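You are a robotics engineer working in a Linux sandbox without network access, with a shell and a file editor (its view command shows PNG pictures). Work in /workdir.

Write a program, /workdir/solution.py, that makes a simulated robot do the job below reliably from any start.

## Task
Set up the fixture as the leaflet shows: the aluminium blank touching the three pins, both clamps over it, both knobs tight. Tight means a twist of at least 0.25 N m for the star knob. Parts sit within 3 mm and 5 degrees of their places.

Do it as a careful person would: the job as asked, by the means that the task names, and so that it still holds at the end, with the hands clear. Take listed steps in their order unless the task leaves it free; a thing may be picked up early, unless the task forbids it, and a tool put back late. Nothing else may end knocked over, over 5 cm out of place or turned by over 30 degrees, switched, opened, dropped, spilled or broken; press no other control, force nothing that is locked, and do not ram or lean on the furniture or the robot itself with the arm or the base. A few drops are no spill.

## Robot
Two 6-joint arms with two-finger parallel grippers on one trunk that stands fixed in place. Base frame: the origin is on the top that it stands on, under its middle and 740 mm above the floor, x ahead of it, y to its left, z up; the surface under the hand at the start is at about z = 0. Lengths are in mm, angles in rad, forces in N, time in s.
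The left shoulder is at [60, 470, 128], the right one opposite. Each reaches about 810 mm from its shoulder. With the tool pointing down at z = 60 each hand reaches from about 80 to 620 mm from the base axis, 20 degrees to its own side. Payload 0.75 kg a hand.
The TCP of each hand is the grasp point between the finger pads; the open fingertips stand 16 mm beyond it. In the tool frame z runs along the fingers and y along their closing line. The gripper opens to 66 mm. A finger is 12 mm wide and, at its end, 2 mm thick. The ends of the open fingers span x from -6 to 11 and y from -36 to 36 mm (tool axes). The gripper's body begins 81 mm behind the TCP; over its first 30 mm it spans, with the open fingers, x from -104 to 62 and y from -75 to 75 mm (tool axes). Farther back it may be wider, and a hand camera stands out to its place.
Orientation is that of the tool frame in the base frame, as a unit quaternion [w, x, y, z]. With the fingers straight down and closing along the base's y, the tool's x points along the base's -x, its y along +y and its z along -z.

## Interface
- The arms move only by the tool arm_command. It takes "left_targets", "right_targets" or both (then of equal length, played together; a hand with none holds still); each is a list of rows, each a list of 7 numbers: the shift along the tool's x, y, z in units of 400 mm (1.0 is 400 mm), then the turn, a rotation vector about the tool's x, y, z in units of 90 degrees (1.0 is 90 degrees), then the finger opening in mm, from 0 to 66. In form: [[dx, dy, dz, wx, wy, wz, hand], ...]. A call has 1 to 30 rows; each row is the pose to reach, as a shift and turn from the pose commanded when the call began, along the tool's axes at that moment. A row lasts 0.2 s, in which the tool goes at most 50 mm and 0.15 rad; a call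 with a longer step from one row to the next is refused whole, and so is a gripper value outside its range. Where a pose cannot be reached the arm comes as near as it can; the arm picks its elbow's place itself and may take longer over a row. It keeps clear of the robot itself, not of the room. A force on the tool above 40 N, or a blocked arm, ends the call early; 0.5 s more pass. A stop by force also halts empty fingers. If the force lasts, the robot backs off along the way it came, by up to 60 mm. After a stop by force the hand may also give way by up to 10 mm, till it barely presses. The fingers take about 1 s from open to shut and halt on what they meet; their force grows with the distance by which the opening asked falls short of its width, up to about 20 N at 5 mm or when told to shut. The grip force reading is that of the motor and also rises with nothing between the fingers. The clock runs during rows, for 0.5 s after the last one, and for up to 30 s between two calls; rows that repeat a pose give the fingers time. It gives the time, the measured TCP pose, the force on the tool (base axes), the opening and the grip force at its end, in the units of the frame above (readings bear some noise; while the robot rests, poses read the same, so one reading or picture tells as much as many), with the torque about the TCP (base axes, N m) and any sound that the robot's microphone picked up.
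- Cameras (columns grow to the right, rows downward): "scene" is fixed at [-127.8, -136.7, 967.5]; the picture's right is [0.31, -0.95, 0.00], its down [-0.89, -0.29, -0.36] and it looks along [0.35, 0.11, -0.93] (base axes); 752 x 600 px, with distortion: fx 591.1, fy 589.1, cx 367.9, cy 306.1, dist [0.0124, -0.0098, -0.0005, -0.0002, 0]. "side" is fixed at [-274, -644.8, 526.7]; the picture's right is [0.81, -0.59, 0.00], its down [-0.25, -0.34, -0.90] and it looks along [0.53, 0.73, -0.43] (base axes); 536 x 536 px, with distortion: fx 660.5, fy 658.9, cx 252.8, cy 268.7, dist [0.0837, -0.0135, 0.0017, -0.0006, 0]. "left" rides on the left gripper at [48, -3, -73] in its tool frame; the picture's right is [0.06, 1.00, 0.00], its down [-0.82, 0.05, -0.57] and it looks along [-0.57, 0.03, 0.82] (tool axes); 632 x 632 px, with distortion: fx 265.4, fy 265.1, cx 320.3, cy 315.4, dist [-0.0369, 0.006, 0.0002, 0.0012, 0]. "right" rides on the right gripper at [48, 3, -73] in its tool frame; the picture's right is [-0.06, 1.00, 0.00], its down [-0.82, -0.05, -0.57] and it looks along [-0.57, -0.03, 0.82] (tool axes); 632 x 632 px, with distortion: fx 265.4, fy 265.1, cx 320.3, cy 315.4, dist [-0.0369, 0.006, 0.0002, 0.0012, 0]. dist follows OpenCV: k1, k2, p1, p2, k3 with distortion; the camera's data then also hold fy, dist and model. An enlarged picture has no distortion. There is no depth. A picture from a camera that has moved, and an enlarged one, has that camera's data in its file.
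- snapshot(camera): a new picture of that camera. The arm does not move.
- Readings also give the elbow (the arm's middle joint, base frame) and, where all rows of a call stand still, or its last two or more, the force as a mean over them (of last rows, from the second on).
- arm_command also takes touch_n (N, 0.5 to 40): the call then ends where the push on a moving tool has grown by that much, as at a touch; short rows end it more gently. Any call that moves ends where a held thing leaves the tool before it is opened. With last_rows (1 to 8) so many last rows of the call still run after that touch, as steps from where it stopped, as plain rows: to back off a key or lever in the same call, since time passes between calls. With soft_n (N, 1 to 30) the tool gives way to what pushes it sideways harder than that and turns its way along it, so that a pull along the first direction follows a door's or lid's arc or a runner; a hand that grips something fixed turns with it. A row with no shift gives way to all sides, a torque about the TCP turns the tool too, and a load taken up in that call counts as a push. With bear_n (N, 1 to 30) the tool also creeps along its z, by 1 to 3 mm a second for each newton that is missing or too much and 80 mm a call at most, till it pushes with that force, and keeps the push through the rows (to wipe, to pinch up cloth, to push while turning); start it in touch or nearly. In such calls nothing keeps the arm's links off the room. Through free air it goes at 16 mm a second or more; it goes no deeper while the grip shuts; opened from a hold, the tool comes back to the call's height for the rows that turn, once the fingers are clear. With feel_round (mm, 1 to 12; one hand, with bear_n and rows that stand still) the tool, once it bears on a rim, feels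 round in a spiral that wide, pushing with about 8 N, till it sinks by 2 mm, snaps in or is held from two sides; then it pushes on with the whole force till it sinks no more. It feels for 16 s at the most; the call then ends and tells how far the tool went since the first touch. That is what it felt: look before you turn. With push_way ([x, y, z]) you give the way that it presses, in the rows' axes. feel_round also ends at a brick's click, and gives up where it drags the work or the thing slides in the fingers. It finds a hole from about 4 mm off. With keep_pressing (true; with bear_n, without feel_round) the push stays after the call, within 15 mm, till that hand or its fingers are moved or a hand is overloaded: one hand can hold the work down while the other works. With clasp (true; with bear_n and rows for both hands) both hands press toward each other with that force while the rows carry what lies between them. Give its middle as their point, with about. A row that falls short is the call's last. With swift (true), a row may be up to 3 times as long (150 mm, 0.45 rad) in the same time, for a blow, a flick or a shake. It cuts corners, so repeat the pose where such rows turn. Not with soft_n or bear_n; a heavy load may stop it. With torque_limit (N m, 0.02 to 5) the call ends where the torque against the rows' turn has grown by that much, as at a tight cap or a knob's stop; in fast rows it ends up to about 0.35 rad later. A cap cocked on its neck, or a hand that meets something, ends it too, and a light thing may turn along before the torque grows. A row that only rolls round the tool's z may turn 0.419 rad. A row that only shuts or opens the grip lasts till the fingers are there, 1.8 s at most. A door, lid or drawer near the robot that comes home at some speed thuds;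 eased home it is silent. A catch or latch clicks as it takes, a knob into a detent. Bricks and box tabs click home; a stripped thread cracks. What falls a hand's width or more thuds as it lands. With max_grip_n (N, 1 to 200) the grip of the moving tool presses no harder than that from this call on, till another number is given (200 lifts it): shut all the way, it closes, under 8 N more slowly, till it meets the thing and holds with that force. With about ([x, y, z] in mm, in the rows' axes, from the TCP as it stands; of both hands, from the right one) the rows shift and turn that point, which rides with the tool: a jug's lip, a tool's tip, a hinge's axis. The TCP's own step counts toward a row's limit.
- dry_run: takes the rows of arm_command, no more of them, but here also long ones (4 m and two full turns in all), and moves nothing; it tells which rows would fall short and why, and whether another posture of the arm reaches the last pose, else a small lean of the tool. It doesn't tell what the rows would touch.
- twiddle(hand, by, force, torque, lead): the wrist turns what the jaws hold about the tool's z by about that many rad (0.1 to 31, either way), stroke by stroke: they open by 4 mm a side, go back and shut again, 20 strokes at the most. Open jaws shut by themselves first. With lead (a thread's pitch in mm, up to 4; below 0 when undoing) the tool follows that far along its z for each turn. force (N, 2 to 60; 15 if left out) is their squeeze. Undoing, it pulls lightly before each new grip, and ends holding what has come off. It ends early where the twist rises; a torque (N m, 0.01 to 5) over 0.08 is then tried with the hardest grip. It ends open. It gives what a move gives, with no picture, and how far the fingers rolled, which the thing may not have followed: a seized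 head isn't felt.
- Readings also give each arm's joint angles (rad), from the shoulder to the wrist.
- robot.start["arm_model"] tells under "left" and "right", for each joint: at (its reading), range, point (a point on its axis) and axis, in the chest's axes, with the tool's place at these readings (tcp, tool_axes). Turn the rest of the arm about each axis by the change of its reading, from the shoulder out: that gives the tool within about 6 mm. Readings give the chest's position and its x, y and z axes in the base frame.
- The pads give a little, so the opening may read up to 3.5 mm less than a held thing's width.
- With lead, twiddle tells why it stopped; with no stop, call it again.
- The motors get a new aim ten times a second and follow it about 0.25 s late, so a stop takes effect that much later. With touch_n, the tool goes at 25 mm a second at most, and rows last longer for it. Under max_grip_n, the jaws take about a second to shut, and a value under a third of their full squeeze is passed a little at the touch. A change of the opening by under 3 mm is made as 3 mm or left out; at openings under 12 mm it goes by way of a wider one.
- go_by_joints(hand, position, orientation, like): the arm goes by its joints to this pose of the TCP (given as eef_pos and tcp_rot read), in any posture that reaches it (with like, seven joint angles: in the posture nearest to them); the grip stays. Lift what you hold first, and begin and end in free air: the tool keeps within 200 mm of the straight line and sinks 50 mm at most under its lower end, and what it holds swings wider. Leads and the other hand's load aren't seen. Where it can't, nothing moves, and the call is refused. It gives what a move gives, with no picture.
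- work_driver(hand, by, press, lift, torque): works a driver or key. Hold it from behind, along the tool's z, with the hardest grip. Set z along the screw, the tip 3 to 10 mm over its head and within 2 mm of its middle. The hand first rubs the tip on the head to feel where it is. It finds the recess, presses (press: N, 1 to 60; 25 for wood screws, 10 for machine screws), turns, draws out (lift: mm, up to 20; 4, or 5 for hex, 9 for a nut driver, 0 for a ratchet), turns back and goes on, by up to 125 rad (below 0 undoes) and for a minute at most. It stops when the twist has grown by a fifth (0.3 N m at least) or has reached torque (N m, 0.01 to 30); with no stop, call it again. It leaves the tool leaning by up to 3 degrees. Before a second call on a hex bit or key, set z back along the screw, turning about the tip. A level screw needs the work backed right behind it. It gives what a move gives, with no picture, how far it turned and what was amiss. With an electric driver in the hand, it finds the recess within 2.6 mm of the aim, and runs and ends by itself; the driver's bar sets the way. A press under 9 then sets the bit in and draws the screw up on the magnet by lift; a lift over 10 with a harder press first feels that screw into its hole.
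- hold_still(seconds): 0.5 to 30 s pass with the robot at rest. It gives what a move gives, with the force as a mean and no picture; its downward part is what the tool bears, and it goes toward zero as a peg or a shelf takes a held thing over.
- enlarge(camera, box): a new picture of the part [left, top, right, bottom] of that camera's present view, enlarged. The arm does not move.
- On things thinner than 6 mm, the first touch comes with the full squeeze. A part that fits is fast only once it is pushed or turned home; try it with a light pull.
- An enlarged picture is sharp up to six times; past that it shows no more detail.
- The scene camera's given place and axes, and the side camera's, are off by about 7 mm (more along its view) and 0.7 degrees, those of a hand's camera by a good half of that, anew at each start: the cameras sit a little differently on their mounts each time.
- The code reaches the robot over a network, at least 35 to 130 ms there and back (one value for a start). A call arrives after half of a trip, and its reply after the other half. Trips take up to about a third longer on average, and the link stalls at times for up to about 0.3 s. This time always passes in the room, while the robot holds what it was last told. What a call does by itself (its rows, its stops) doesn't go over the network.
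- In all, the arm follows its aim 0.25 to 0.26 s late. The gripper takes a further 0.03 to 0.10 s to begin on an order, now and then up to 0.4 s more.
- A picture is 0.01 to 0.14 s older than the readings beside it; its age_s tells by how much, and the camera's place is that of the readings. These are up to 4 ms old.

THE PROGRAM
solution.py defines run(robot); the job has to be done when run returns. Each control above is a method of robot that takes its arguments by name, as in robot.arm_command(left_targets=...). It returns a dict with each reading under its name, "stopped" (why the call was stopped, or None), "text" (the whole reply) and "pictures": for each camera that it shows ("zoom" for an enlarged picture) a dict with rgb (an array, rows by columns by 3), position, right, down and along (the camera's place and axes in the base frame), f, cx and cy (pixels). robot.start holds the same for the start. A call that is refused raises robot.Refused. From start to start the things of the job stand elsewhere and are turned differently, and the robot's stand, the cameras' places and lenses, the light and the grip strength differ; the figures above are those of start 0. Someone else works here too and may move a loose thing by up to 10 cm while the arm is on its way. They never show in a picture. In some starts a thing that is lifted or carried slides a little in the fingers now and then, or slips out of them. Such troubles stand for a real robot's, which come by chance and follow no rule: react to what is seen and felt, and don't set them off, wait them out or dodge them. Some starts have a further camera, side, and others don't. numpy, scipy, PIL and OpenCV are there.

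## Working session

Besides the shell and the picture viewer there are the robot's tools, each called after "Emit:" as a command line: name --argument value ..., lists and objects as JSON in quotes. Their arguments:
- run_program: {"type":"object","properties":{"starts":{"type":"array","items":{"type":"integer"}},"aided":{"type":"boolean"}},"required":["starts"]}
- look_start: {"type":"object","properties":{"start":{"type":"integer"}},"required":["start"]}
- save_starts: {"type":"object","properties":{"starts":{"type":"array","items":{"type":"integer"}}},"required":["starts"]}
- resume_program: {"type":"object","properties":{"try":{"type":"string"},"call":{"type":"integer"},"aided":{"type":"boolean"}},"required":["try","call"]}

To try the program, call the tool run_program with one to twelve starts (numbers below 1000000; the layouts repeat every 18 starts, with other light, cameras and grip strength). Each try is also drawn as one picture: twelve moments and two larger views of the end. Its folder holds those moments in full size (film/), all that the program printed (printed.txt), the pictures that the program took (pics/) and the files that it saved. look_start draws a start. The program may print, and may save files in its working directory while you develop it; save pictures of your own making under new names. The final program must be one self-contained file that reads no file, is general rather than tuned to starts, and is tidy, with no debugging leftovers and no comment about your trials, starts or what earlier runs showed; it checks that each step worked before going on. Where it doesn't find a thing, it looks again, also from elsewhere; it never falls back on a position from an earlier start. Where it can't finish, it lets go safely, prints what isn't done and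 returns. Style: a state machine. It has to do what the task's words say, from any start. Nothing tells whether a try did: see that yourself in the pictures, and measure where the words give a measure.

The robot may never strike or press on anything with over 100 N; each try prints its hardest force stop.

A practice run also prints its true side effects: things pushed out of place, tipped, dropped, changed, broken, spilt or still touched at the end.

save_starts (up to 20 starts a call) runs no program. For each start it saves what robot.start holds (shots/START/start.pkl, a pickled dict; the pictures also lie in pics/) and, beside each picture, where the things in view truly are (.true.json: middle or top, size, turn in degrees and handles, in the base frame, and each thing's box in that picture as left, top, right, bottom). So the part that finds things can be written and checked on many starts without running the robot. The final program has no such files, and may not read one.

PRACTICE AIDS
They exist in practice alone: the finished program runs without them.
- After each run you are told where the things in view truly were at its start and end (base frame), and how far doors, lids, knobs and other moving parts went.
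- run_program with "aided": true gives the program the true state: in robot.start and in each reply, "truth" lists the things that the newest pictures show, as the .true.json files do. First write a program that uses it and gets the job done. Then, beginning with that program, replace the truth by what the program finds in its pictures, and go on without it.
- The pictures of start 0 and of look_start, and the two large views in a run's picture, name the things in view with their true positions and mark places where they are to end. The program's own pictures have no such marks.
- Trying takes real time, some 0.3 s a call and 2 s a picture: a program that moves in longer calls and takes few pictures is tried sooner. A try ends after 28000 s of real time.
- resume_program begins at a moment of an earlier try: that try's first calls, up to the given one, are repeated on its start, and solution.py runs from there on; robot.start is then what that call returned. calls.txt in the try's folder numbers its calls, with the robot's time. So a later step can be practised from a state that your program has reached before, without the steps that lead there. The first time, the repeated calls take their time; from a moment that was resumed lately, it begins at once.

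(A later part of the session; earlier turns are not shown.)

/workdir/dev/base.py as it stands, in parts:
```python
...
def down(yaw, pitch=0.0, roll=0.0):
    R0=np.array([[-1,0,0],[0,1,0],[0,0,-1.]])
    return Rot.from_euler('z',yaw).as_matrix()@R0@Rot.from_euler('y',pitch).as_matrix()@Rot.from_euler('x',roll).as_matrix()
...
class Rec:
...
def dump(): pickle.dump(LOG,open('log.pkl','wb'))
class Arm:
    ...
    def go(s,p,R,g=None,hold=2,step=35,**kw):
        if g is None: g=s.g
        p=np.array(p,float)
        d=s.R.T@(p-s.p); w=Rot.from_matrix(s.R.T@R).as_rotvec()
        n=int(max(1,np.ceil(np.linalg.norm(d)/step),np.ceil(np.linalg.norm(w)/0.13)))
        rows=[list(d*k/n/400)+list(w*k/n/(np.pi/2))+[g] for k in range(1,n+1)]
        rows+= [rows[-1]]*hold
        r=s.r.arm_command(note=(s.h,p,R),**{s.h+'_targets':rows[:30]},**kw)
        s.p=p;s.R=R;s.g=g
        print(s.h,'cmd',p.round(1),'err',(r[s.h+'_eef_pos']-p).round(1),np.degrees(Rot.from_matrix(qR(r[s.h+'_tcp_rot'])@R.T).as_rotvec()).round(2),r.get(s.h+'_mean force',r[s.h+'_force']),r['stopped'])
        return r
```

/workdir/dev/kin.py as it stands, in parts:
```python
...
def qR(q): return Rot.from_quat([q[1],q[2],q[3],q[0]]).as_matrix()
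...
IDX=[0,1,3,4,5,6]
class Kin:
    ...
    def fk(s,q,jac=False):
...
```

View /workdir/tmp/a.png

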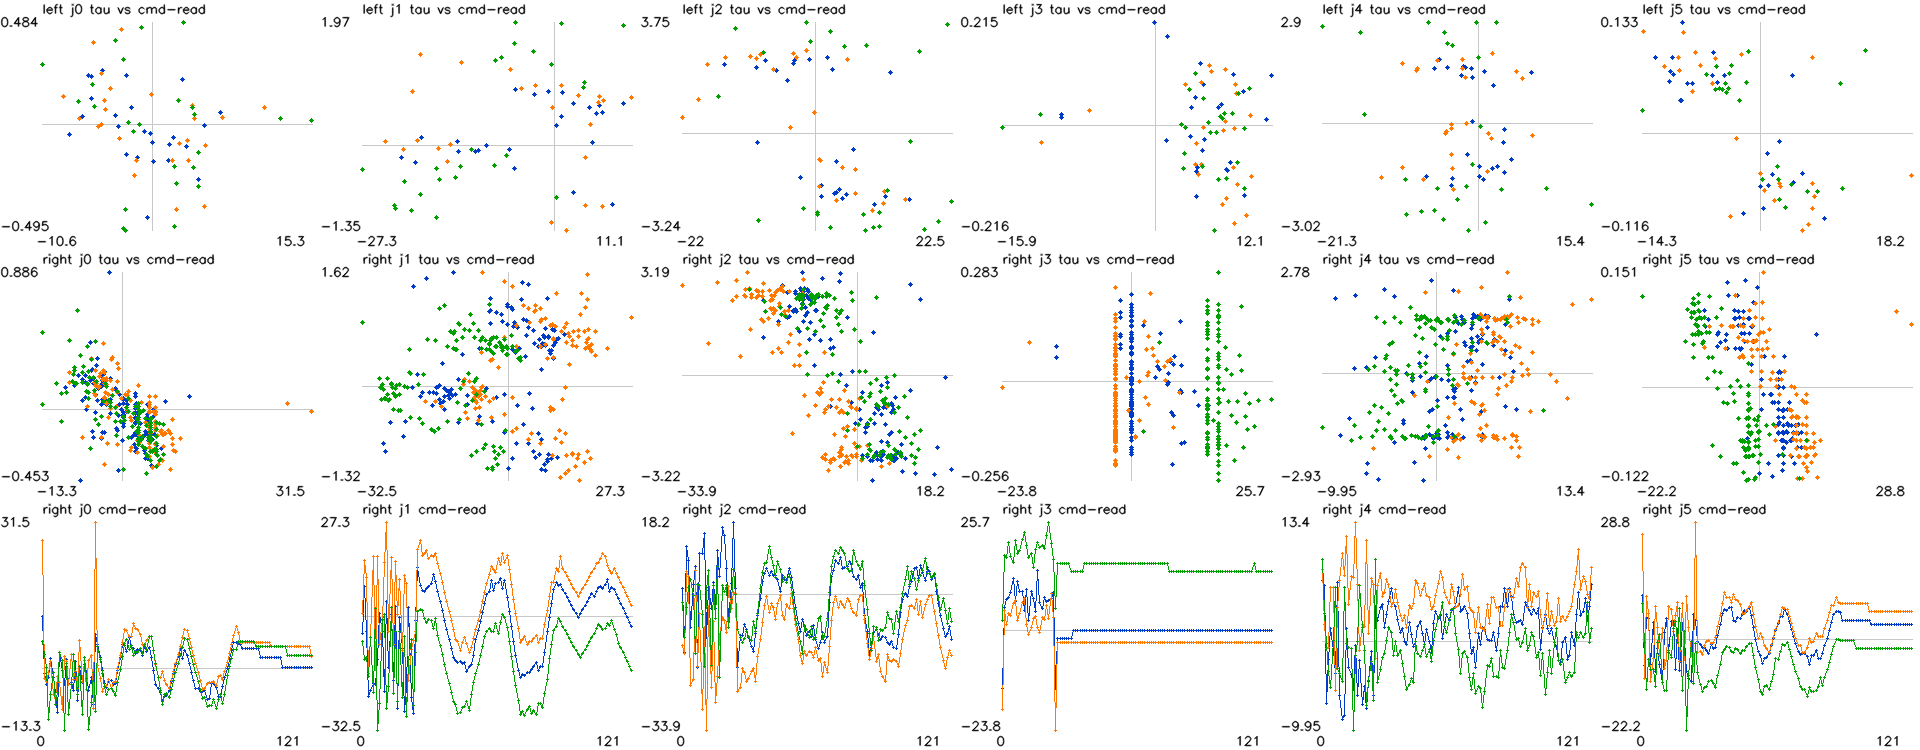

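```bash
cd /workdir; cat > tmp/an2.py <<'EOF'
import sys; sys.path.insert(0,'dev')
import numpy as np, cv2, json
np.set_printoptions(precision=3,suppress=True,linewidth=160)
im=cv2.imread('runs/003_start0/pics/008_zoom.png'); c=json.load(open('runs/003_start0/pics/008_zoom.json'))
# hole positions by hand: A1, A6, D6, D1
px=np.array([[919-752,914-599],[1206-752,715-599],[1335-752,867-599],[1045-752,1075-599]],np.float32)
g=np.array([[-75,45],[75,45],[75,-45],[-75,-45]],np.float32)
K=np.array([[c['f'],0,c['cx']],[0,c['f'],c['cy']],[0,0,1]]); R=np.array([c['right'],c['down'],c['along']])
for z in (12,14,16):
    d=np.c_[px,np.ones(4)]@np.linalg.inv(K).T@R; P=c['position']+d*((z-c['position'][2])/d[:,2])[:,None]
    print(z,P.mean(0),np.linalg.norm(P-np.roll(P,1,0),axis=1))
H=cv2.getPerspectiveTransform(np.c_[g[:,0]*6+720,540-g[:,1]*6].astype(np.float32),px)
o=cv2.warpPerspective(im,H,(1440,1080),flags=cv2.WARP_INVERSE_MAP|cv2.INTER_CUBIC)
o=(255*(o/255.)**0.6).astype(np.uint8)
for x in range(-120,121,10):
    cv2.line(o,(720+6*x,0),(720+6*x,12),(0,255,255)); cv2.putText(o,str(x),(710+6*x,25),0,0.4,(0,255,255))
for y in range(-90,91,10):
    cv2.line(o,(0,540-6*y),(12,540-6*y),(0,255,255)); cv2.putText(o,str(y),(14,544-6*y),0,0.4,(0,255,255))
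for i in range(6):
    for j in range(4): cv2.circle(o,(720+6*(-75+30*i),540-6*(45-30*j)),30,(0,255,0),1)
cv2.rectangle(o,(720-612,540-438),(720+612,540+438),(0,255,0),1)
cv2.imwrite('tmp/a.png',o)
EOF
python3 tmp/an2.py
```

```text
12 [233.186  69.627  12.   ] [ 88.566 147.64   88.917 147.377]
14 [232.431  69.195  14.   ] [ 88.38  147.331  88.731 147.069]
16 [231.675  68.763  16.   ] [ 88.195 147.022  88.545 146.76 ]
```

View /workdir/tmp/a.png

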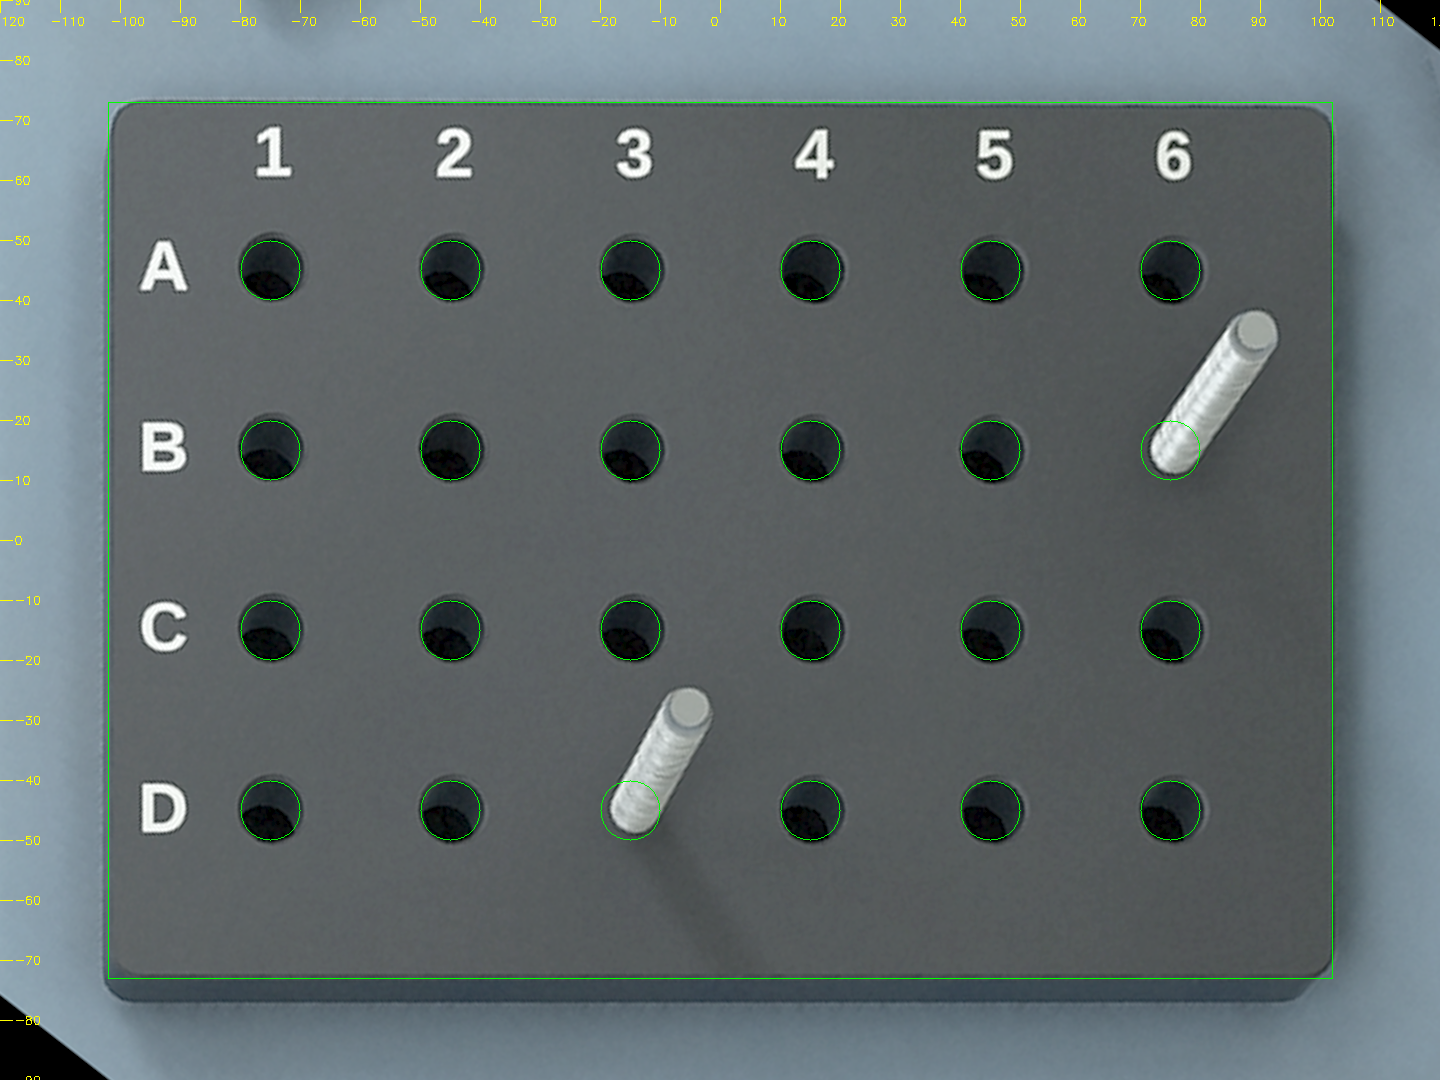

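```bash
cd /workdir; cat > dev/v0.py <<'EOF'
import numpy as np, cv2, math
from scipy.spatial.transform import Rotation
from scipy import ndimage
def pose(R=np.eye(3),t=(0,0,0)):
    T=np.eye(4);T[:3,:3]=R;T[:3,3]=t;return T
def rot(w): return Rotation.from_rotvec(w).as_matrix()
def rotvec(R): return Rotation.from_matrix(R).as_rotvec()
def inv(T): return pose(T[:3,:3].T,-T[:3,:3].T@T[:3,3])
def apply(T,P): return np.asarray(P,float)@T[:3,:3].T+T[:3,3]
def nudge(T,x): return T@pose(rot(x[3:]),x[:3])
def gap(A,B):
    D=inv(A)@B; return np.r_[D[:3,3],rotvec(D[:3,:3])]
class View:
    def __init__(s,pic):
        s.rgb=pic['rgb'].astype(np.float32); s.h,s.w=s.rgb.shape[:2]
        s.f=np.array([pic['f'],pic.get('fy',pic['f'])]); s.c=np.array([pic['cx'],pic['cy']]); s.dist=np.array(pic.get('dist',np.zeros(5)),float)
        s.K=np.array([[s.f[0],0,s.c[0]],[0,s.f[1],s.c[1]],[0,0,1]])
        s.T=pose(Rotation.from_matrix(np.array([pic['right'],pic['down'],pic['along']]).T).as_matrix(),pic['position'])
        s.log=np.log(cv2.GaussianBlur(s.rgb.mean(2),(0,0),0.7)+6)
    def project(s,P):
        z=np.maximum(P[...,2],1); x=np.clip(P[...,0]/z,-2.5,2.5);y=np.clip(P[...,1]/z,-2.5,2.5)
        k1,k2,p1,p2,k3=s.dist; r=x*x+y*y; g=1+r*(k1+r*(k2+r*k3))
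        return np.stack([x*g+2*p1*x*y+p2*(r+2*x*x),y*g+p1*(r+2*y*y)+2*p2*x*y],-1)*s.f+s.c
    def rays(s,px):
        u=cv2.undistortPoints(np.asarray(px,float).reshape(-1,1,2),s.K,s.dist).reshape(-1,2)
        return np.c_[u,np.ones(len(u))]
    def sample(s,ch,px,fill=np.nan):
        px=px.astype(np.float32)
        if px.ndim==2: return s.sample(ch,px[None],fill)[0]
        return cv2.remap(ch,px[...,0],px[...,1],cv2.INTER_LINEAR,borderMode=cv2.BORDER_CONSTANT,borderValue=(fill,)*3)
HOLES=np.array([[-75+30*i,45-30*j,0.] for j in range(4) for i in range(6) if (i,j) not in((2,3),(5,1))])
def find_holes(v,C,centre,half):
    """C: camera<-plane frame"""
    g=np.arange(-half,half,1.0); X,Y=np.meshgrid(g+centre[0],g+centre[1])
    px=v.project(apply(C,np.stack([X,Y,0*X],-1)))
    im=v.sample(v.log,px); ok=np.isfinite(im); im[~ok]=0
    y,x=np.mgrid[-10:11,-10:11]; r=np.hypot(x,y)
    def mean(k): k=k.astype(np.float32); return cv2.filter2D(im,-1,k/k.sum())
    core=mean(r<3.8); ring=(r>7)&(r<9.6); a=np.arctan2(y,x)
    arcs=np.array([mean(ring&(np.cos(a-k*np.pi/4)>0.9)) for k in range(8)])
    sc=arcs.min(0)-core-0.7*(arcs.max(0)-arcs.min(0))*0.5
    sc[cv2.erode(ok.astype(np.uint8),np.ones((19,19)))==0]=0
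    sm=cv2.GaussianBlur(sc,(0,0),1.5)
    pk=(sm==cv2.dilate(sm,np.ones((15,15))))&(sm>0.08)
    return np.c_[X[pk],Y[pk]],px[pk],sm[pk]
def lattice(P):
    best=None
    D=np.linalg.norm(P[:,None]-P[None],axis=2)
    for i in np.argsort(-((D>20)&(D<52)).sum(1))[:8]:
        for j in np.nonzero((D[i]>24)&(D[i]<36))[0][:2]:
            u=P[j]-P[i]; H=np.array([[u[0],-u[1],P[i,0]],[u[1],u[0],P[i,1]],[0,0,1]])
            for reach in (1,1,2,2,3,5,5):
                G=cv2.perspectiveTransform(P[None],np.linalg.inv(H))[0]; N=np.round(G)
                k=(np.abs(G-N).max(1)<(0.2 if reach<3 else 0.1))&(np.abs(N).max(1)<=reach)
                if k.sum()<4 or np.linalg.matrix_rank(N[k]-N[k][0])<2: continue
                A=np.c_[N[k],np.ones(k.sum())]
                H=np.vstack([np.linalg.lstsq(A,P[k],rcond=None)[0].T,[0,0,1]])
                if k.sum()>=8:
                    h=cv2.findHomography(N[k],P[k])[0]
                    if h is not None: H=h
            if best is None or k.sum()>best[0].sum(): best=(k,N[k])
    return best
def find_plate(v,z=14,centre=(280,0),half=260):
    C=inv(v.T)@pose(t=(0,0,z))
    P,px,sc=find_holes(v,C,centre,half)
    if len(P)<6: return None
    b=lattice(P)
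    if b is None or b[0].sum()<6: return None
    k,N=b
    ok,r,t=cv2.solvePnP(np.c_[N*30,np.zeros(len(N))],px[k].astype(float),v.K,v.dist,flags=cv2.SOLVEPNP_SQPNP)
    G=pose(rot(r.ravel()),t.ravel())
    blue=np.log((v.rgb[...,2]+6)/(v.rgb[...,0]+6))
    top=np.median(v.sample(v.log,v.project(apply(G,np.c_[N*30+10,np.zeros(len(N))])),np.nan)[:] ) 
    top=np.nanmedian(v.sample(v.log,v.project(apply(G,np.c_[N*30+10,np.zeros(len(N))]))))
    lab=np.array([[-75+30*i,64.5,0] for i in range(6)]+[[-93,45-30*j,0] for j in range(4)])
    patch=np.array([[x,y,0] for x in range(-3,4) for y in range(-4,5)])
    res=[]
    for q in range(4):
        for i in range(-5,6):
            for j in range(-5,6):
                S=pose(t=(30*i,30*j,0))@pose(rot([0,0,q*np.pi/2]))@pose(t=(15,15,0))
                Q=apply(inv(S),np.c_[N*30,np.zeros(len(N))])
                miss=(np.linalg.norm(Q[:,None]-HOLES[None],axis=2).min(1)>1).sum()
                if miss>1: continue
                val=v.sample(v.log,v.project(apply(G@S,lab[:,None]+patch)))-top
                good=np.isfinite(val).all(1); val=val[good]
                white=((np.percentile(val,90,axis=1)>0.7)&(np.percentile(val,15,axis=1)<0.5)).sum() if good.any() else 0
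                res.append((white-0.3*(good.sum()-white)-2*miss,G@S))
    if not res: return None
    res.sort(key=lambda r:-r[0])
    return res[0][1],res[0][0]-(res[1][0] if len(res)>1 else -9),k.sum()
def edge_search(v,ch,px,n,reach,sign):
    s=np.arange(-reach-1,reach+1.01,0.5)
    prof=v.sample(ch,px[:,None]+n[:,None]*s[None,:,None])
    d=(prof[:,2:]-prof[:,:-2])*sign; d=np.nan_to_num(d,nan=0); s=s[1:-1]
    k=np.argmax(d[:,1:-1]*np.exp(-0.5*(s[1:-1]/reach)**2),1)+1; i=np.arange(len(k))
    a,b,c=d[i,k-1],d[i,k],d[i,k+1]
    off=s[k]+0.5*np.clip(0.5*(a-c)/np.minimum(a-2*b+c,-1e-6),-1,1)
    return off,b
def refine_plate(v,T,r=5.4):
    a=np.arange(20)*np.pi/10; u=np.c_[np.cos(a),np.sin(a),0*a]
    P=(HOLES[:,None]+r*u).reshape(-1,3); Tn=np.tile(np.c_[-u[:,1],u[:,0],u[:,2]],(len(HOLES),1)); U=np.tile(u,(len(HOLES),1))
    for reach in (4,3,2,2):
        px=v.project(apply(T,P)); tg=v.project(apply(T,P+0.1*Tn))-px; n=np.c_[tg[:,1],-tg[:,0]]; n/=np.linalg.norm(n,axis=1)[:,None]+1e-12
        n*=np.sign(((v.project(apply(T,P+0.1*U))-px)*n).sum(1))[:,None]
        off,st=edge_search(v,v.log,px,n,reach,1); w0=(st>0.05)*1.0
        J=np.array([((v.project(apply(nudge(T,e*1e-4),P))-px)*n).sum(1)/1e-4 for e in np.eye(6)]+[((v.project(apply(T,P+1e-3*U))-px)*n).sum(1)/1e-3]).T
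        x=np.zeros(7)
        for it in range(6):
            e=off-J@x; w=w0/(1+(e/(0.25*reach))**2)
            x=np.linalg.solve(J.T@(J*w[:,None])+1e-6*np.eye(7),J.T@(w*off))
        T=nudge(T,x[:6]); P=P+U*x[6]; r+=x[6]
    return T,r,np.sqrt((w*e*e).sum()/w.sum()),w.sum()
EOF
cat > tmp/an3.py <<'EOF'
import sys; sys.path.insert(0,'dev')
from v0 import *
from kin import *
import time
np.set_printoptions(precision=1,suppress=True,linewidth=160)
out={}
for s in (0,1,5):
    L=pickle.load(open(f'runs/004_start{s}/log.pkl','rb')); st=L[0][2]
    pl=[t for t in st['truth'] if t['name']=='fixture plate'][0]
    W=pose(rot([0,0,np.radians(pl['yaw'])]),pl['centre'][:2]+[14]); out[s]=dict(W=W,start={k:v for k,v in st.items() if k!='pictures'},left=[],right=[])
    last=None
    for n,kw,r,note in L:
        if n=='arm_command': last=r
        if n=='snapshot' and kw['camera']!='scene':
            h=kw['camera']; v=View(r['pictures'][h]); f=find_plate(v)
            if f is None: print(s,h,'none'); continue
            T,rad,rms,nn=refine_plate(v,f[0])
            cam=W@inv(T); q=np.array(last[h+'_joint angles'])[IDX]
            tool=pose(qR(last[h+'_tcp_rot']),last[h+'_eef_pos']); M=inv(tool)@v.T
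            tt=cam@inv(M); d=np.r_[tt[:3,3]-tool[:3,3],np.degrees(rotvec(tt[:3,:3]@tool[:3,:3].T))]
            if np.abs(d[:3]).max()<25: out[s][h].append((q,v.T,T,tool))
            if s==0 or np.abs(d[:3]).max()>25 or f[1]<2: print(s,h,'m%.1f n%d r%.2f rms%.2f w%d'%(f[1],f[2],rad,rms,nn),d,np.degrees(q))
    print(list(r.keys()))
pickle.dump(out,open('tmp/cal.pkl','wb'))
EOF
python3 tmp/an3.py 2>&1 | cut -c1-150
```

```text
0 left m10.5 n23 r4.29 rms0.29 w329 [-8.  -1.8 -2.7 -1.4  1.9  0.8] [70.   6.4 84.9 -0.5 88.8  6.5]
0 left m13.8 n22 r4.47 rms0.29 w331 [-7.8  1.1 -5.9 -1.3  1.9  0.9] [ 79.5   8.3  87.4 -16.7  83.6  -5.6]
0 left m17.7 n21 r4.78 rms0.35 w283 [-6.6  0.7 -2.5 -1.8  1.9  1.2] [ 68.9  15.5  84.7  -0.7  79.7 -42.5]
0 left m14.4 n22 r4.09 rms0.27 w337 [-4.2  0.6 -0.8 -1.8  1.5  0.1] [ 50.5  39.6  33.    7.9 122.1 -62.7]
0 left m16.4 n20 r4.72 rms0.34 w279 [-4.3  0.3 -2.4 -1.7  2.   1.4] [ 61.2  16.5  90.9  -0.3  73.4 -82.3]
0 left m16.4 n22 r4.48 rms0.28 w334 [-6.2 -4.3  0.4 -1.7  1.6  1.5] [ 58.   -6.6 110.3  10.2  66.3   8. ]
0 left m10.8 n23 r4.82 rms0.32 w311 [-4.7 -5.1 -2.2 -1.2  1.7  1.1] [66.8 26.  73.6 -0.4 80.7 73.5]
0 left m13.8 n19 r4.58 rms0.30 w286 [-3.6 -5.5  0.2 -1.4  1.4  1.4] [65.3 13.1 90.8 14.9 66.7 76.3]
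0 left m15.7 n21 r4.75 rms0.36 w266 [-5.6 -4.3 -2.4 -1.6  1.6  1.5] [65.  13.1 93.4 -0.2 73.8 49.6]
0 left m9.2 n23 r4.42 rms0.27 w334 [-3.  -5.3 -0.1 -1.7  1.8  1.4] [ 64.9  -4.4 107.7  10.7  62.9  91.8]
0 left m13.8 n20 r4.71 rms0.32 w292 [-4.6 -5.  -2.7 -1.   1.8  1.3] [71.1 20.5 82.7 -0.2 77.1 81.1]
0 left m15.1 n22 r4.63 rms0.28 w327 [-5.9 -0.5 -2.2 -1.9  2.   1. ] [ 59.8  25.3  70.3   0.   93.8 -33.8]
0 left m15.1 n22 r4.38 rms0.32 w313 [-8.  -0.7 -2.3 -1.3  1.7  0.8] [ 66.6  11.8  77.2  -0.4  91.6 -35.8]
0 left m16.4 n20 r4.88 rms0.36 w269 [-5.5  0.1 -2.8 -1.1  2.2  1.1] [ 68.8  29.7  70.5  -3.4  90.8 -52. ]
0 left m13.1 n22 r4.50 rms0.28 w324 [-8.1 -1.4 -2.7 -1.6  1.7  1. ] [67.8  9.3 86.6 -0.4 84.5 -9.2]
0 left m13.8 n22 r4.61 rms0.30 w325 [-2.4 -0.2 -1.2 -1.9  2.   1.3] [  55.5    8.    95.4   11.5   70.6 -103. ]
0 left m13.8 n22 r4.73 rms0.33 w301 [-3.   0.8 -2.8 -1.8  2.2  1.4] [  62.4   14.9   92.    -0.1   73.2 -101. ]
0 left m11.8 n23 r4.68 rms0.28 w334 [-4.   1.8 -3.7 -1.4  2.2  1.3] [ 71.7   0.8 107.3 -11.   63.3 -77.5]
0 left m12.4 n20 r4.68 rms0.29 w306 [-4.   0.2 -2.5 -1.6  2.2  1.1] [ 62.4  19.5  79.6  -0.6  81.  -73. ]
0 left m9.2 n23 r4.00 rms0.25 w351 [-8.8 -3.2 -2.9 -1.4  2.   0.8] [ 70.3 -26.6 116.4  -1.9  73.7   4.8]
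0 left m15.1 n19 r4.67 rms0.32 w277 [-3.5  0.5 -2.2 -1.8  2.2  1. ] [ 59.8  25.4  71.4  -0.1  83.4 -73.1]
0 left m15.0 n21 r4.93 rms0.38 w273 [-3.9 -4.7 -1.6 -0.9  2.5  0.9] [61.7 35.8 55.2  7.4 97.5 20.4]
0 right m12.5 n21 r4.83 rms0.31 w307 [-1.2 -3.4 -4.8  0.5 -1.7 -0.5] [71.6 37.9 52.4 -0.3 89.7 29.8]
0 right m6.2 n19 r4.91 rms0.37 w259 [-3.2 -1.7 -4.6  0.2 -1.6 -0.7] [ 65.1  48.5  35.4   4.1 100.8  65.4]
0 right m11.8 n22 r4.69 rms0.33 w292 [-3.6 -0.4 -5.   0.1 -1.9 -0.4] [77.1 35.  61.3 -0.4 84.6 86.8]
0 right m11.8 n23 r4.50 rms0.23 w359 [ 1.2 -3.  -3.1  0.9 -1.3 -0.3] [ 80.2  33.8  45.9 -16.5 100.   -2.1]
0 right m10.5 n21 r4.35 rms0.27 w315 [-0.2 -2.6 -4.7  0.3 -1.4 -0.4] [76.4 26.1 70.3 -0.7 84.6 20.7]
0 right m12.1 n21 r4.90 rms0.32 w299 [ 3.7  1.7 -3.9  0.3 -1.  -0.1] [ 76.9  25.2  77.9  -6.6  71.2 -88.3]
0 right none
0 right m9.5 n21 r4.96 rms0.36 w270 [ 3.7  1.7 -3.9  0.3 -1.  -0.2] [ 76.2  31.4  67.6  -5.4  77.2 -96.4]
0 right m13.8 n18 r4.85 rms0.39 w230 [ 4.3  2.6 -4.4 -0.3 -0.7 -0.4] [  67.1   37.5   56.8   -0.6   85.9 -114.7]
0 right m14.4 n23 r4.21 rms0.33 w305 [ 4.3 -1.1 -6.   0.1 -0.6 -0.3] [ 64.8  12.3  79.2   6.4  74.2 -63.2]
0 right none
0 right m13.8 n22 r4.19 rms0.32 w310 [ 3.2 -2.2 -6.1 -0.1 -0.9 -0.5] [ 59.4  23.7  69.   11.   86.1 -53.4]
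0 right m10.5 n20 r4.69 rms0.28 w290 [ 0.4 -3.1 -5.   0.6 -1.5 -0.4] [75.9 35.9 55.4 -0.5 89.1  9.2]
0 right m15.7 n23 r4.80 rms0.28 w332 [-1.5 -3.3 -5.1  0.2 -1.5 -0.6] [65.3 36.  54.8  3.2 89.7 34.1]
0 right m7.9 n23 r4.49 rms0.28 w336 [ 4.7 -0.4 -4.1 -0.1 -0.6 -0.5] [ 70.3  36.8  43.1  -0.3 100.2 -42.3]
0 right m11.8 n22 r4.72 rms0.29 w314 [-0.7 -3.9 -5.8  0.3 -1.4 -0.6] [66.8 34.5 59.8 10.7 84.1 18.8]
0 right m10.5 n23 r4.74 rms0.29 w322 [ 3.2 -2.2 -4.7  0.5 -1.  -0.4] [ 74.   35.2  57.5  -0.4  87.2 -29.8]
0 right m9.2 n22 r4.64 rms0.28 w320 [-4.2  0.2 -5.  -0.2 -1.9 -0.8] [ 72.5  45.4  36.4   9.4 105.1  85.5]
0 right m13.1 n23 r4.58 rms0.29 w331 [-4.9  1.4 -5.8 -0.1 -2.3 -0.7] [ 76.3  38.5  41.2  -0.4 101.3 100.2]
0 right m9.2 n23 r4.33 rms0.22 w366 [-1.  -3.1 -5.3  0.7 -1.6 -0.6] [76.8 29.1 54.1  0.3 97.2 26.9]
0 right m12.5 n21 r4.68 rms0.29 w315 [-0.4 -3.7 -4.5  0.5 -1.6 -0.5] [70.  35.  53.2 -0.4 92.3 13.4]
0 right m9.9 n22 r4.53 rms0.32 w309 [ 4.9  2.3 -1.7 -0.2 -0.7 -0.2] [ 78.6  36.5  49.6 -19.3  87.6 -69.5]
['stopped', 'text', 'time_s', 'left_eef_pos', 'left_tcp_rot', 'left_force', 'left_mean force', 'left_moment', 'left_grip_width', 'left_grasp_force', '
['stopped', 'text', 'time_s', 'left_eef_pos', 'left_tcp_rot', 'left_force', 'left_mean force', 'left_moment', 'left_grip_width', 'left_grasp_force', '
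['stopped', 'text', 'time_s', 'left_eef_pos', 'left_tcp_rot', 'left_force', 'left_mean force', 'left_moment', 'left_grip_width', 'left_grasp_force', '
```

```bash
cd /workdir; cat > tmp/an4.py <<'EOF'
import sys; sys.path.insert(0,'dev')
from v0 import *
from kin import *
from scipy.optimize import least_squares
np.set_printoptions(precision=2,suppress=True,linewidth=160)
out=pickle.load(open('tmp/cal.pkl','rb'))
for s in out:
  for h in ('left','right'):
    K=Kin(out[s]['start'],h); W=out[s]['W']; D=out[s][h]
    def res(x,mode):
        R=[]
        for q,camT,T,tool in D:
            M=inv(tool)@camT; p,Rr,J=K.fk(q,True)
            dq=x[:6].copy()
            if mode>=1:
                lever=J[2,:]/500   # vertical-load torque per joint
                dq=dq+x[12:18]*lever
            d=J@dq
            tt=pose(rot(d[3:])@tool[:3,:3],tool[:3,3]+d[:3])
            if mode==2: tt=pose(rot(x[21:24])@tt[:3,:3],tt[:3,3]+x[18:21])
            c=nudge(tt,x[6:12])@M; m=W@inv(T)
            a=c@inv(M); b=m@inv(M)
            R.append(np.r_[b[:3,3]-a[:3,3],np.degrees(rotvec(b[:3,:3]@a[:3,:3].T))])
        return np.array(R)
    sig=np.r_[[0.05]*6,[4]*3,[0.02]*3,[0.03]*6,[5]*3,[.05]*3]
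    for mode in (0,1,2):
        f=least_squares(lambda x:np.r_[(res(x,mode)/[.5,.5,.5,.12,.12,.12]).ravel(),x/sig],np.zeros(24),x_scale=sig,loss='soft_l1',max_nfev=15)
        x=f.x; print(s,h,mode,len(D),'rms',res(x,mode).std(0),'dq',np.degrees(x[:6]),'mount',x[6:9],np.degrees(x[9:12]))
        if mode==1: print('      flex',np.degrees(x[12:18]))
        if mode==2: print('      flex',np.degrees(x[12:18]),x[18:21],np.degrees(x[21:24]))
EOF
python3 tmp/an4.py 2>&1 | cut -c1-190
python3 - <<'EOF'
import pickle, numpy as np, cv2
ims=[]
for h in ('left','right'):
    acc=np.zeros((632,632,3),np.uint8)+255
    for s in range(18):
        im=pickle.load(open(f'/workdir/shots/{s}/start.pkl','rb'))['pictures'][h]['rgb']
        if s<6: ims.append(cv2.resize(im[240:340,200:460,::-1],None,fx=2.4,fy=2.4))
o=np.vstack([np.hstack(ims[i:i+3]) for i in range(0,12,3)])
cv2.imwrite('/workdir/tmp/a.png',o)
EOF
```

```text
0 left 0 22 rms [0.73 0.44 0.38 0.26 0.24 0.06] dq [-0.5  -0.16  0.38  2.38 -0.64  0.15] mount [ 1.51 -2.78  1.7 ] [-0.05 -0.3  -0.1 ]
0 left 1 22 rms [0.73 0.45 0.33 0.23 0.23 0.06] dq [-0.5  -0.49  0.31  2.39 -0.64  0.05] mount [ 1.49 -2.77  1.78] [-0.05 -0.28 -0.2 ]
      flex [ 0.   -0.36 -0.15 -0.19  0.73  0.  ]
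0 left 2 22 rms [0.64 0.43 0.35 0.22 0.22 0.04] dq [-0.61 -0.23  0.24  2.31 -0.19  0.04] mount [ 1.48 -2.71 -1.85] [-0.04 -0.28 -0.25]
      flex [-0.   -0.14  0.3   0.77  1.44  0.  ] [-1.15 -0.7  -4.89] [-0.2  -0.01 -0.14]
0 right 0 20 rms [0.5  0.53 0.33 0.22 0.19 0.07] dq [ 0.49 -0.11  0.74 -1.28 -1.01  0.85] mount [ 3.7  -1.97  1.96] [-0.19 -0.51  0.12]
0 right 1 20 rms [0.5  0.53 0.32 0.22 0.19 0.07] dq [ 0.49 -0.07  0.5  -1.28 -1.    0.85] mount [ 3.71 -1.97  2.  ] [-0.18 -0.51  0.12]
      flex [ 0.    0.03 -0.38 -0.04  0.27  0.  ]
0 right 2 20 rms [0.46 0.48 0.31 0.21 0.17 0.06] dq [ 0.08  0.63  0.36 -1.15 -0.68  0.68] mount [ 3.79 -2.12 -0.03] [-0.19 -0.51  0.07]
      flex [-0.    0.38 -0.2   0.04  0.41 -0.  ] [-3.09  1.22 -0.31] [ 0.35 -0.26  0.19]
1 left 0 22 rms [0.56 0.68 0.51 0.24 0.17 0.11] dq [ 1.76  0.34 -0.92 -3.45 -0.6   1.93] mount [ 1.09 -0.08  7.05] [ 0.07 -0.02  0.08]
1 left 1 22 rms [0.57 0.68 0.45 0.24 0.17 0.11] dq [ 1.76  0.51 -1.11 -3.46 -0.59  1.91] mount [ 1.13 -0.08  7.05] [ 0.07 -0.02  0.06]
      flex [-0.    0.19 -0.32 -0.29  0.41  0.  ]
1 left 2 22 rms [0.42 0.32 0.36 0.18 0.14 0.05] dq [ 1.56 -1.76  1.16 -4.08 -0.15  1.36] mount [ 1.34 -0.07  2.96] [ 0.04 -0.02 -0.16]
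      flex [ 0.   -0.97  2.03 -0.53  0.06  0.  ] [-0.76 -6.97 -9.2 ] [-0.29  0.59  0.19]
1 right 0 22 rms [0.8  0.5  0.44 0.16 0.21 0.05] dq [-0.41 -0.49  0.3   1.03  0.35  1.95] mount [3.43 1.86 5.08] [-0.04 -0.48  0.01]
1 right 1 22 rms [0.69 0.49 0.3  0.15 0.22 0.05] dq [-0.42 -0.77  0.9   1.04  0.44  1.89] mount [3.44 1.87 5.71] [-0.04 -0.47  0.07]
      flex [ 0.   -0.26  1.15 -1.66 -1.87  0.  ]
1 right 2 22 rms [0.52 0.37 0.27 0.14 0.21 0.04] dq [-0.48  0.79 -0.58  1.03  0.68  2.03] mount [3.35 1.92 2.64] [-0.04 -0.44  0.29]
      flex [-0.    0.43  0.27 -0.43 -1.24  0.  ] [-1.62 -2.65 -0.5 ] [ 0.19 -0.08  0.42]
5 left 0 22 rms [0.52 0.82 1.03 0.12 0.15 0.05] dq [ 1.22  1.53 -1.18 -4.84  0.95  3.52] mount [-4.52  2.66  4.27] [-0.31 -0.33  6.2 ]
5 left 1 22 rms [0.47 0.88 0.59 0.14 0.13 0.05] dq [ 1.2   2.67 -2.71 -4.8   1.08  0.16] mount [-4.33  2.91  3.33] [-0.33 -0.37  2.88]
      flex [-0.    0.93 -2.33  1.33  2.41  0.  ]
5 left 2 22 rms [0.44 0.34 0.47 0.11 0.13 0.05] dq [ 1.76  0.48 -0.2  -4.49  1.18 -1.76] mount [-4.24  2.9   3.88] [-0.29 -0.37  0.44]
      flex [-0.    0.04 -0.16  0.92  1.26 -0.  ] [ 7.38 -2.88 -4.53] [ 0.17 -0.29  0.05]
5 right 0 22 rms [0.57 0.83 0.68 0.2  0.18 0.07] dq [ 0.11  0.81 -0.97 -2.71  1.55  0.62] mount [-2.2  -1.61  5.65] [ 0.16 -0.45 -0.53]
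5 right 1 22 rms [0.55 0.76 0.54 0.21 0.17 0.07] dq [ 0.1   1.22 -1.51 -2.71  1.41  0.48] mount [-2.16 -1.61  5.03] [ 0.16 -0.43 -0.4 ]
      flex [ 0.    0.45 -1.11  1.12  1.09 -0.  ]
5 right 2 22 rms [0.47 0.42 0.43 0.16 0.17 0.06] dq [ 0.41 -0.18  0.11 -2.9   1.33  0.52] mount [-1.89 -1.45  5.96] [ 0.22 -0.44  0.03]
      flex [ 0.   -0.2  -0.05 -0.43  0.28  0.  ] [ 3.31  3.76 -0.24] [0.14 0.23 0.14]
```

View /workdir/tmp/a.png

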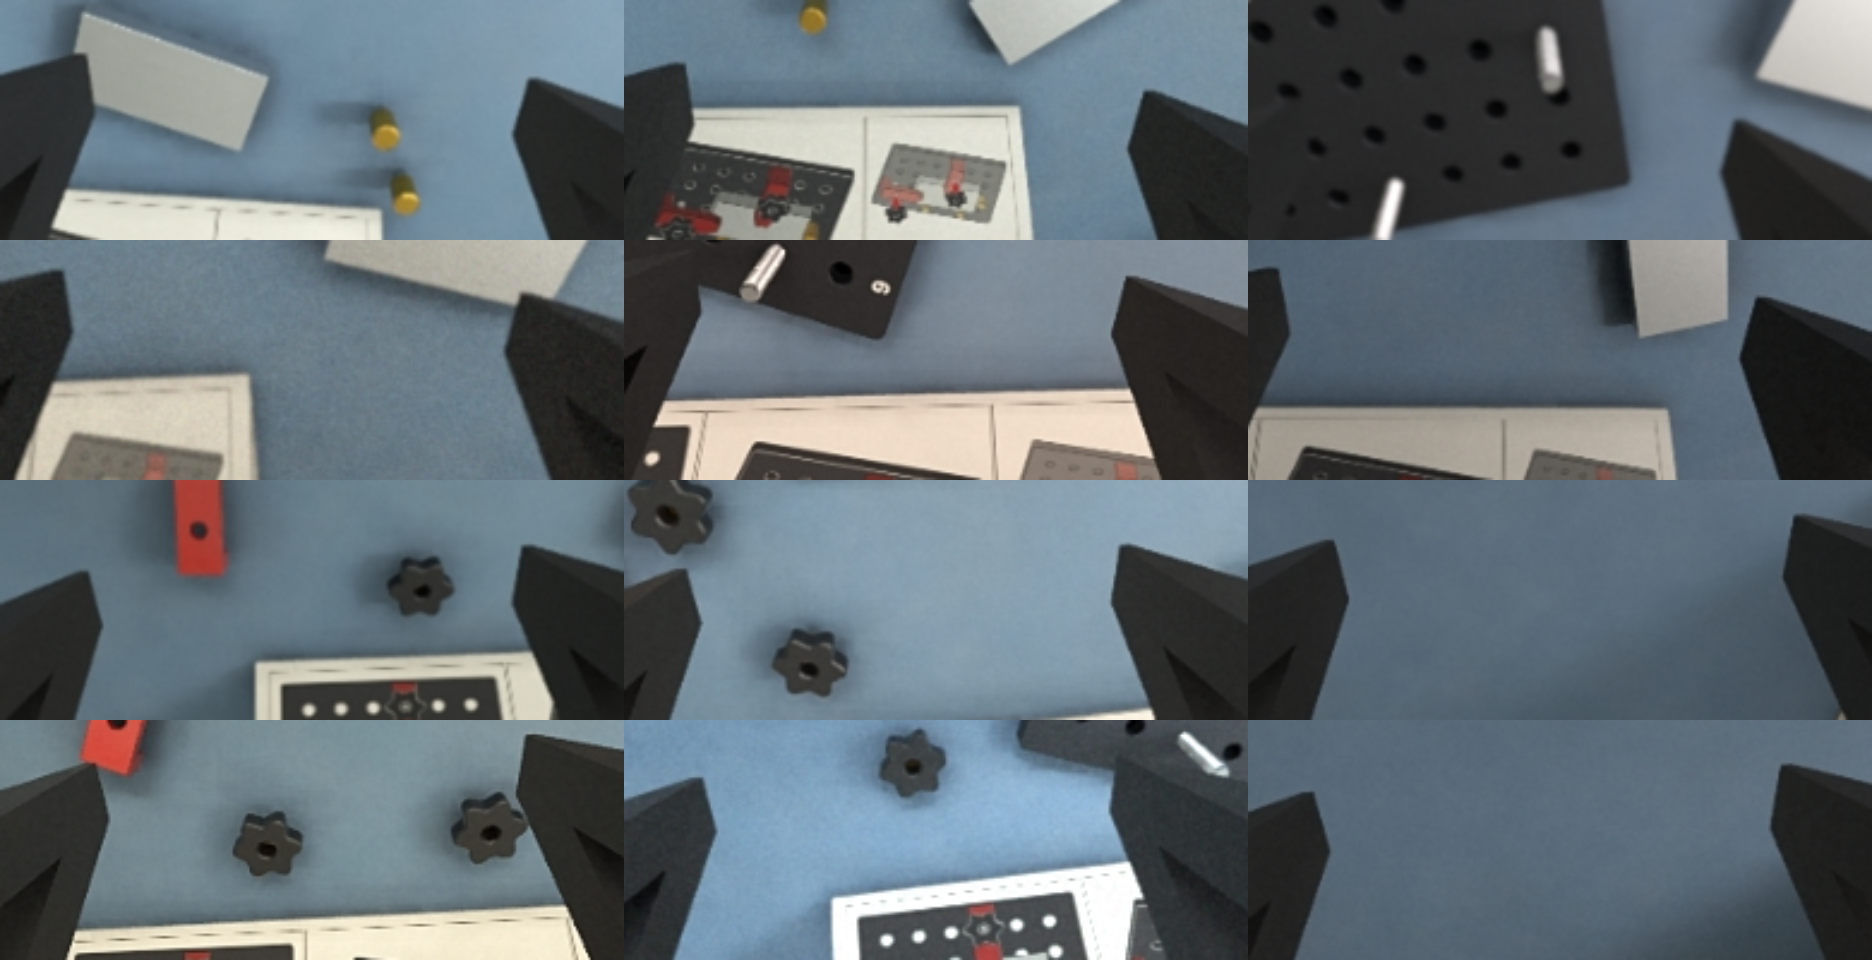

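```bash
cd /workdir; cat dev/base.py | sed 's/^        print(s.h/        P(s.h/' > dev/base2.py; cat >> dev/base2.py <<'EOF'
def P(*a): print(*a,file=open('out.txt','a'))
def zoom(robot,cam,pic,pt,half):
    v=np.array(pt)-pic['position']; u=np.array([v@pic['right'],v@pic['down']])/(v@pic['along'])*pic['f']+[pic['cx'],pic['cy']]
    w=half*pic['f']/(v@pic['along'])
    return robot.enlarge(camera=cam,box=[int(u[0]-w),int(u[1]-w),int(u[0]+w),int(u[1]+w)])
EOF
cat dev/base2.py > solution.py; cat >> solution.py <<'EOF'
def run(robot):
    robot=Rec(robot)
    L=Arm(robot,'left');R=Arm(robot,'right')
    P(robot.dry_run(left_targets=[[0,0,0,0,0,0,66]]))
    P(robot.dry_run(left_targets=[[-0.5,0,0,0,0,0,66],[-1.2,0,0,0,0,0,66]])['text'])
    P(robot.dry_run(left_targets=[[0.6,-0.3,0.3,0,0,0,66],[0.75,-0.4,0.4,0,0,0,66]])['text'])
    R.go([300,-450,280],down(0))
    side=robot.start['pictures']['side']
    ya=np.arctan2(0.733,0.5306)
    for yaw in (ya,ya-np.pi/2):
        L.go([250,50,250],down(yaw))
        for g in (66,20):
            L.go([250,50,250],down(yaw),g=g,hold=6)
            zoom(robot,'side',side,[250,50,320],130)
        zoom(robot,'side',side,[250,50,270],50)
    L.go([150,170,120],down(0),g=66)
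    for g in (66,50,36,24,16,0):
        r=L.go([150,170,120],down(0),g=g,hold=6); P(g,r['left_grip_width'],r['left_grasp_force'])
        robot.snapshot(camera='left')
    robot.enlarge(camera='left',box=[250,240,390,380])
    L.go([150,170,30],down(0))
    r=L.go([150,170,0],down(0),step=3,touch_n=4); P(r['text'])
    P(robot.dry_run(left_targets=[[0,0,0,0,0,0,0]])['text'])
    r=robot.hold_still(seconds=1); P(r['left_eef_pos'],r['left_mean force'])
    r=robot.arm_command(left_targets=[[0,0,-30/400,0,0,0,0]]*3); P(r['left_eef_pos'],r['left_mean force'])
    r=robot.arm_command(left_targets=[[0,0,-40/400,0,0,0,0]]+[[0,0,-80/400,0,0,0,66]]*3); P(r['left_eef_pos'],r['left_mean force'])
    r=robot.go_by_joints(hand='left',position=[250,70,90],orientation=[0,0,1,0]); P(r['text'])
    L.p=np.array([250,70,90.]);L.R=down(0);L.g=66
    L.go([240,70,90],down(0))
    robot.snapshot(camera='left')
    for b in ([270,130,370,230],[270,20,370,120],[270,230,370,330]): robot.enlarge(camera='left',box=b)
    dump()
EOF
```

```text
(no output)
```

Emit:
run_program --starts '[0]'

```text
start 0: the program ran to its end; ended at 48 s after 42 calls; force stops 0; side effects: none; picture: runs/005_start0/film.png
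truly, at the start (base frame, mm): fixture plate middle [238.0, 61.0, 32.0], turned -34.0 degrees; locating pin middle [200.0, 271.0, 19.0], turned 104.0 degrees; locating pin middle [485.0, 238.0, 19.0], turned 165.0 degrees; locating pin middle [440.0, 218.0, 19.0], turned 159.0 degrees; aluminium blank middle [423.0, 89.0, 10.0], turned -107.0 degrees; strap clamp middle [402.0, -211.0, 7.0], turned 86.0 degrees; strap clamp middle [128.0, -132.0, 7.0], turned -67.0 degrees; star knob middle [453.0, -90.0, 11.0], turned -30.0 degrees; star knob middle [320.0, -271.0, 11.0], turned 33.0 degrees; clamp rest middle [275.0, -145.0, 14.0], turned -90.0 degrees; pin rack middle [248.0, 260.0, 9.0], turned -90.0 degrees; fixture leaflet middle [608.0, 19.0, 133.0], turned -90.0 degrees; brass thumb nut middle [328.0, 480.0, 8.0], turned -90.0 degrees; flanged bush middle [248.0, 480.0, 11.0], turned -90.0 degrees
truly, at the end (base frame, mm): fixture plate middle [238.0, 61.0, 32.0], turned -34.0 degrees; locating pin middle [200.0, 271.0, 19.0], turned 104.0 degrees; locating pin middle [485.0, 238.0, 19.0], turned 165.0 degrees; locating pin middle [440.0, 218.0, 19.0], turned 159.0 degrees; aluminium blank middle [423.0, 89.0, 10.0], turned -107.0 degrees; strap clamp middle [402.0, -211.0, 7.0], turned 86.0 degrees; strap clamp middle [128.0, -132.0, 7.0], turned -67.0 degrees; star knob middle [453.0, -90.0, 11.0], turned -30.0 degrees; star knob middle [320.0, -271.0, 11.0], turned 33.0 degrees; pin rack middle [248.0, 260.0, 9.0], turned -90.0 degrees; clamp rest middle [275.0, -145.0, 14.0], turned -90.0 degrees; fixture leaflet middle [608.0, 19.0, 133.0], turned -90.0 degrees; flanged bush middle [248.0, 480.0, 11.0], turned -90.0 degrees; brass thumb nut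 middle [328.0, 480.0, 8.0], turned -90.0 degrees
```

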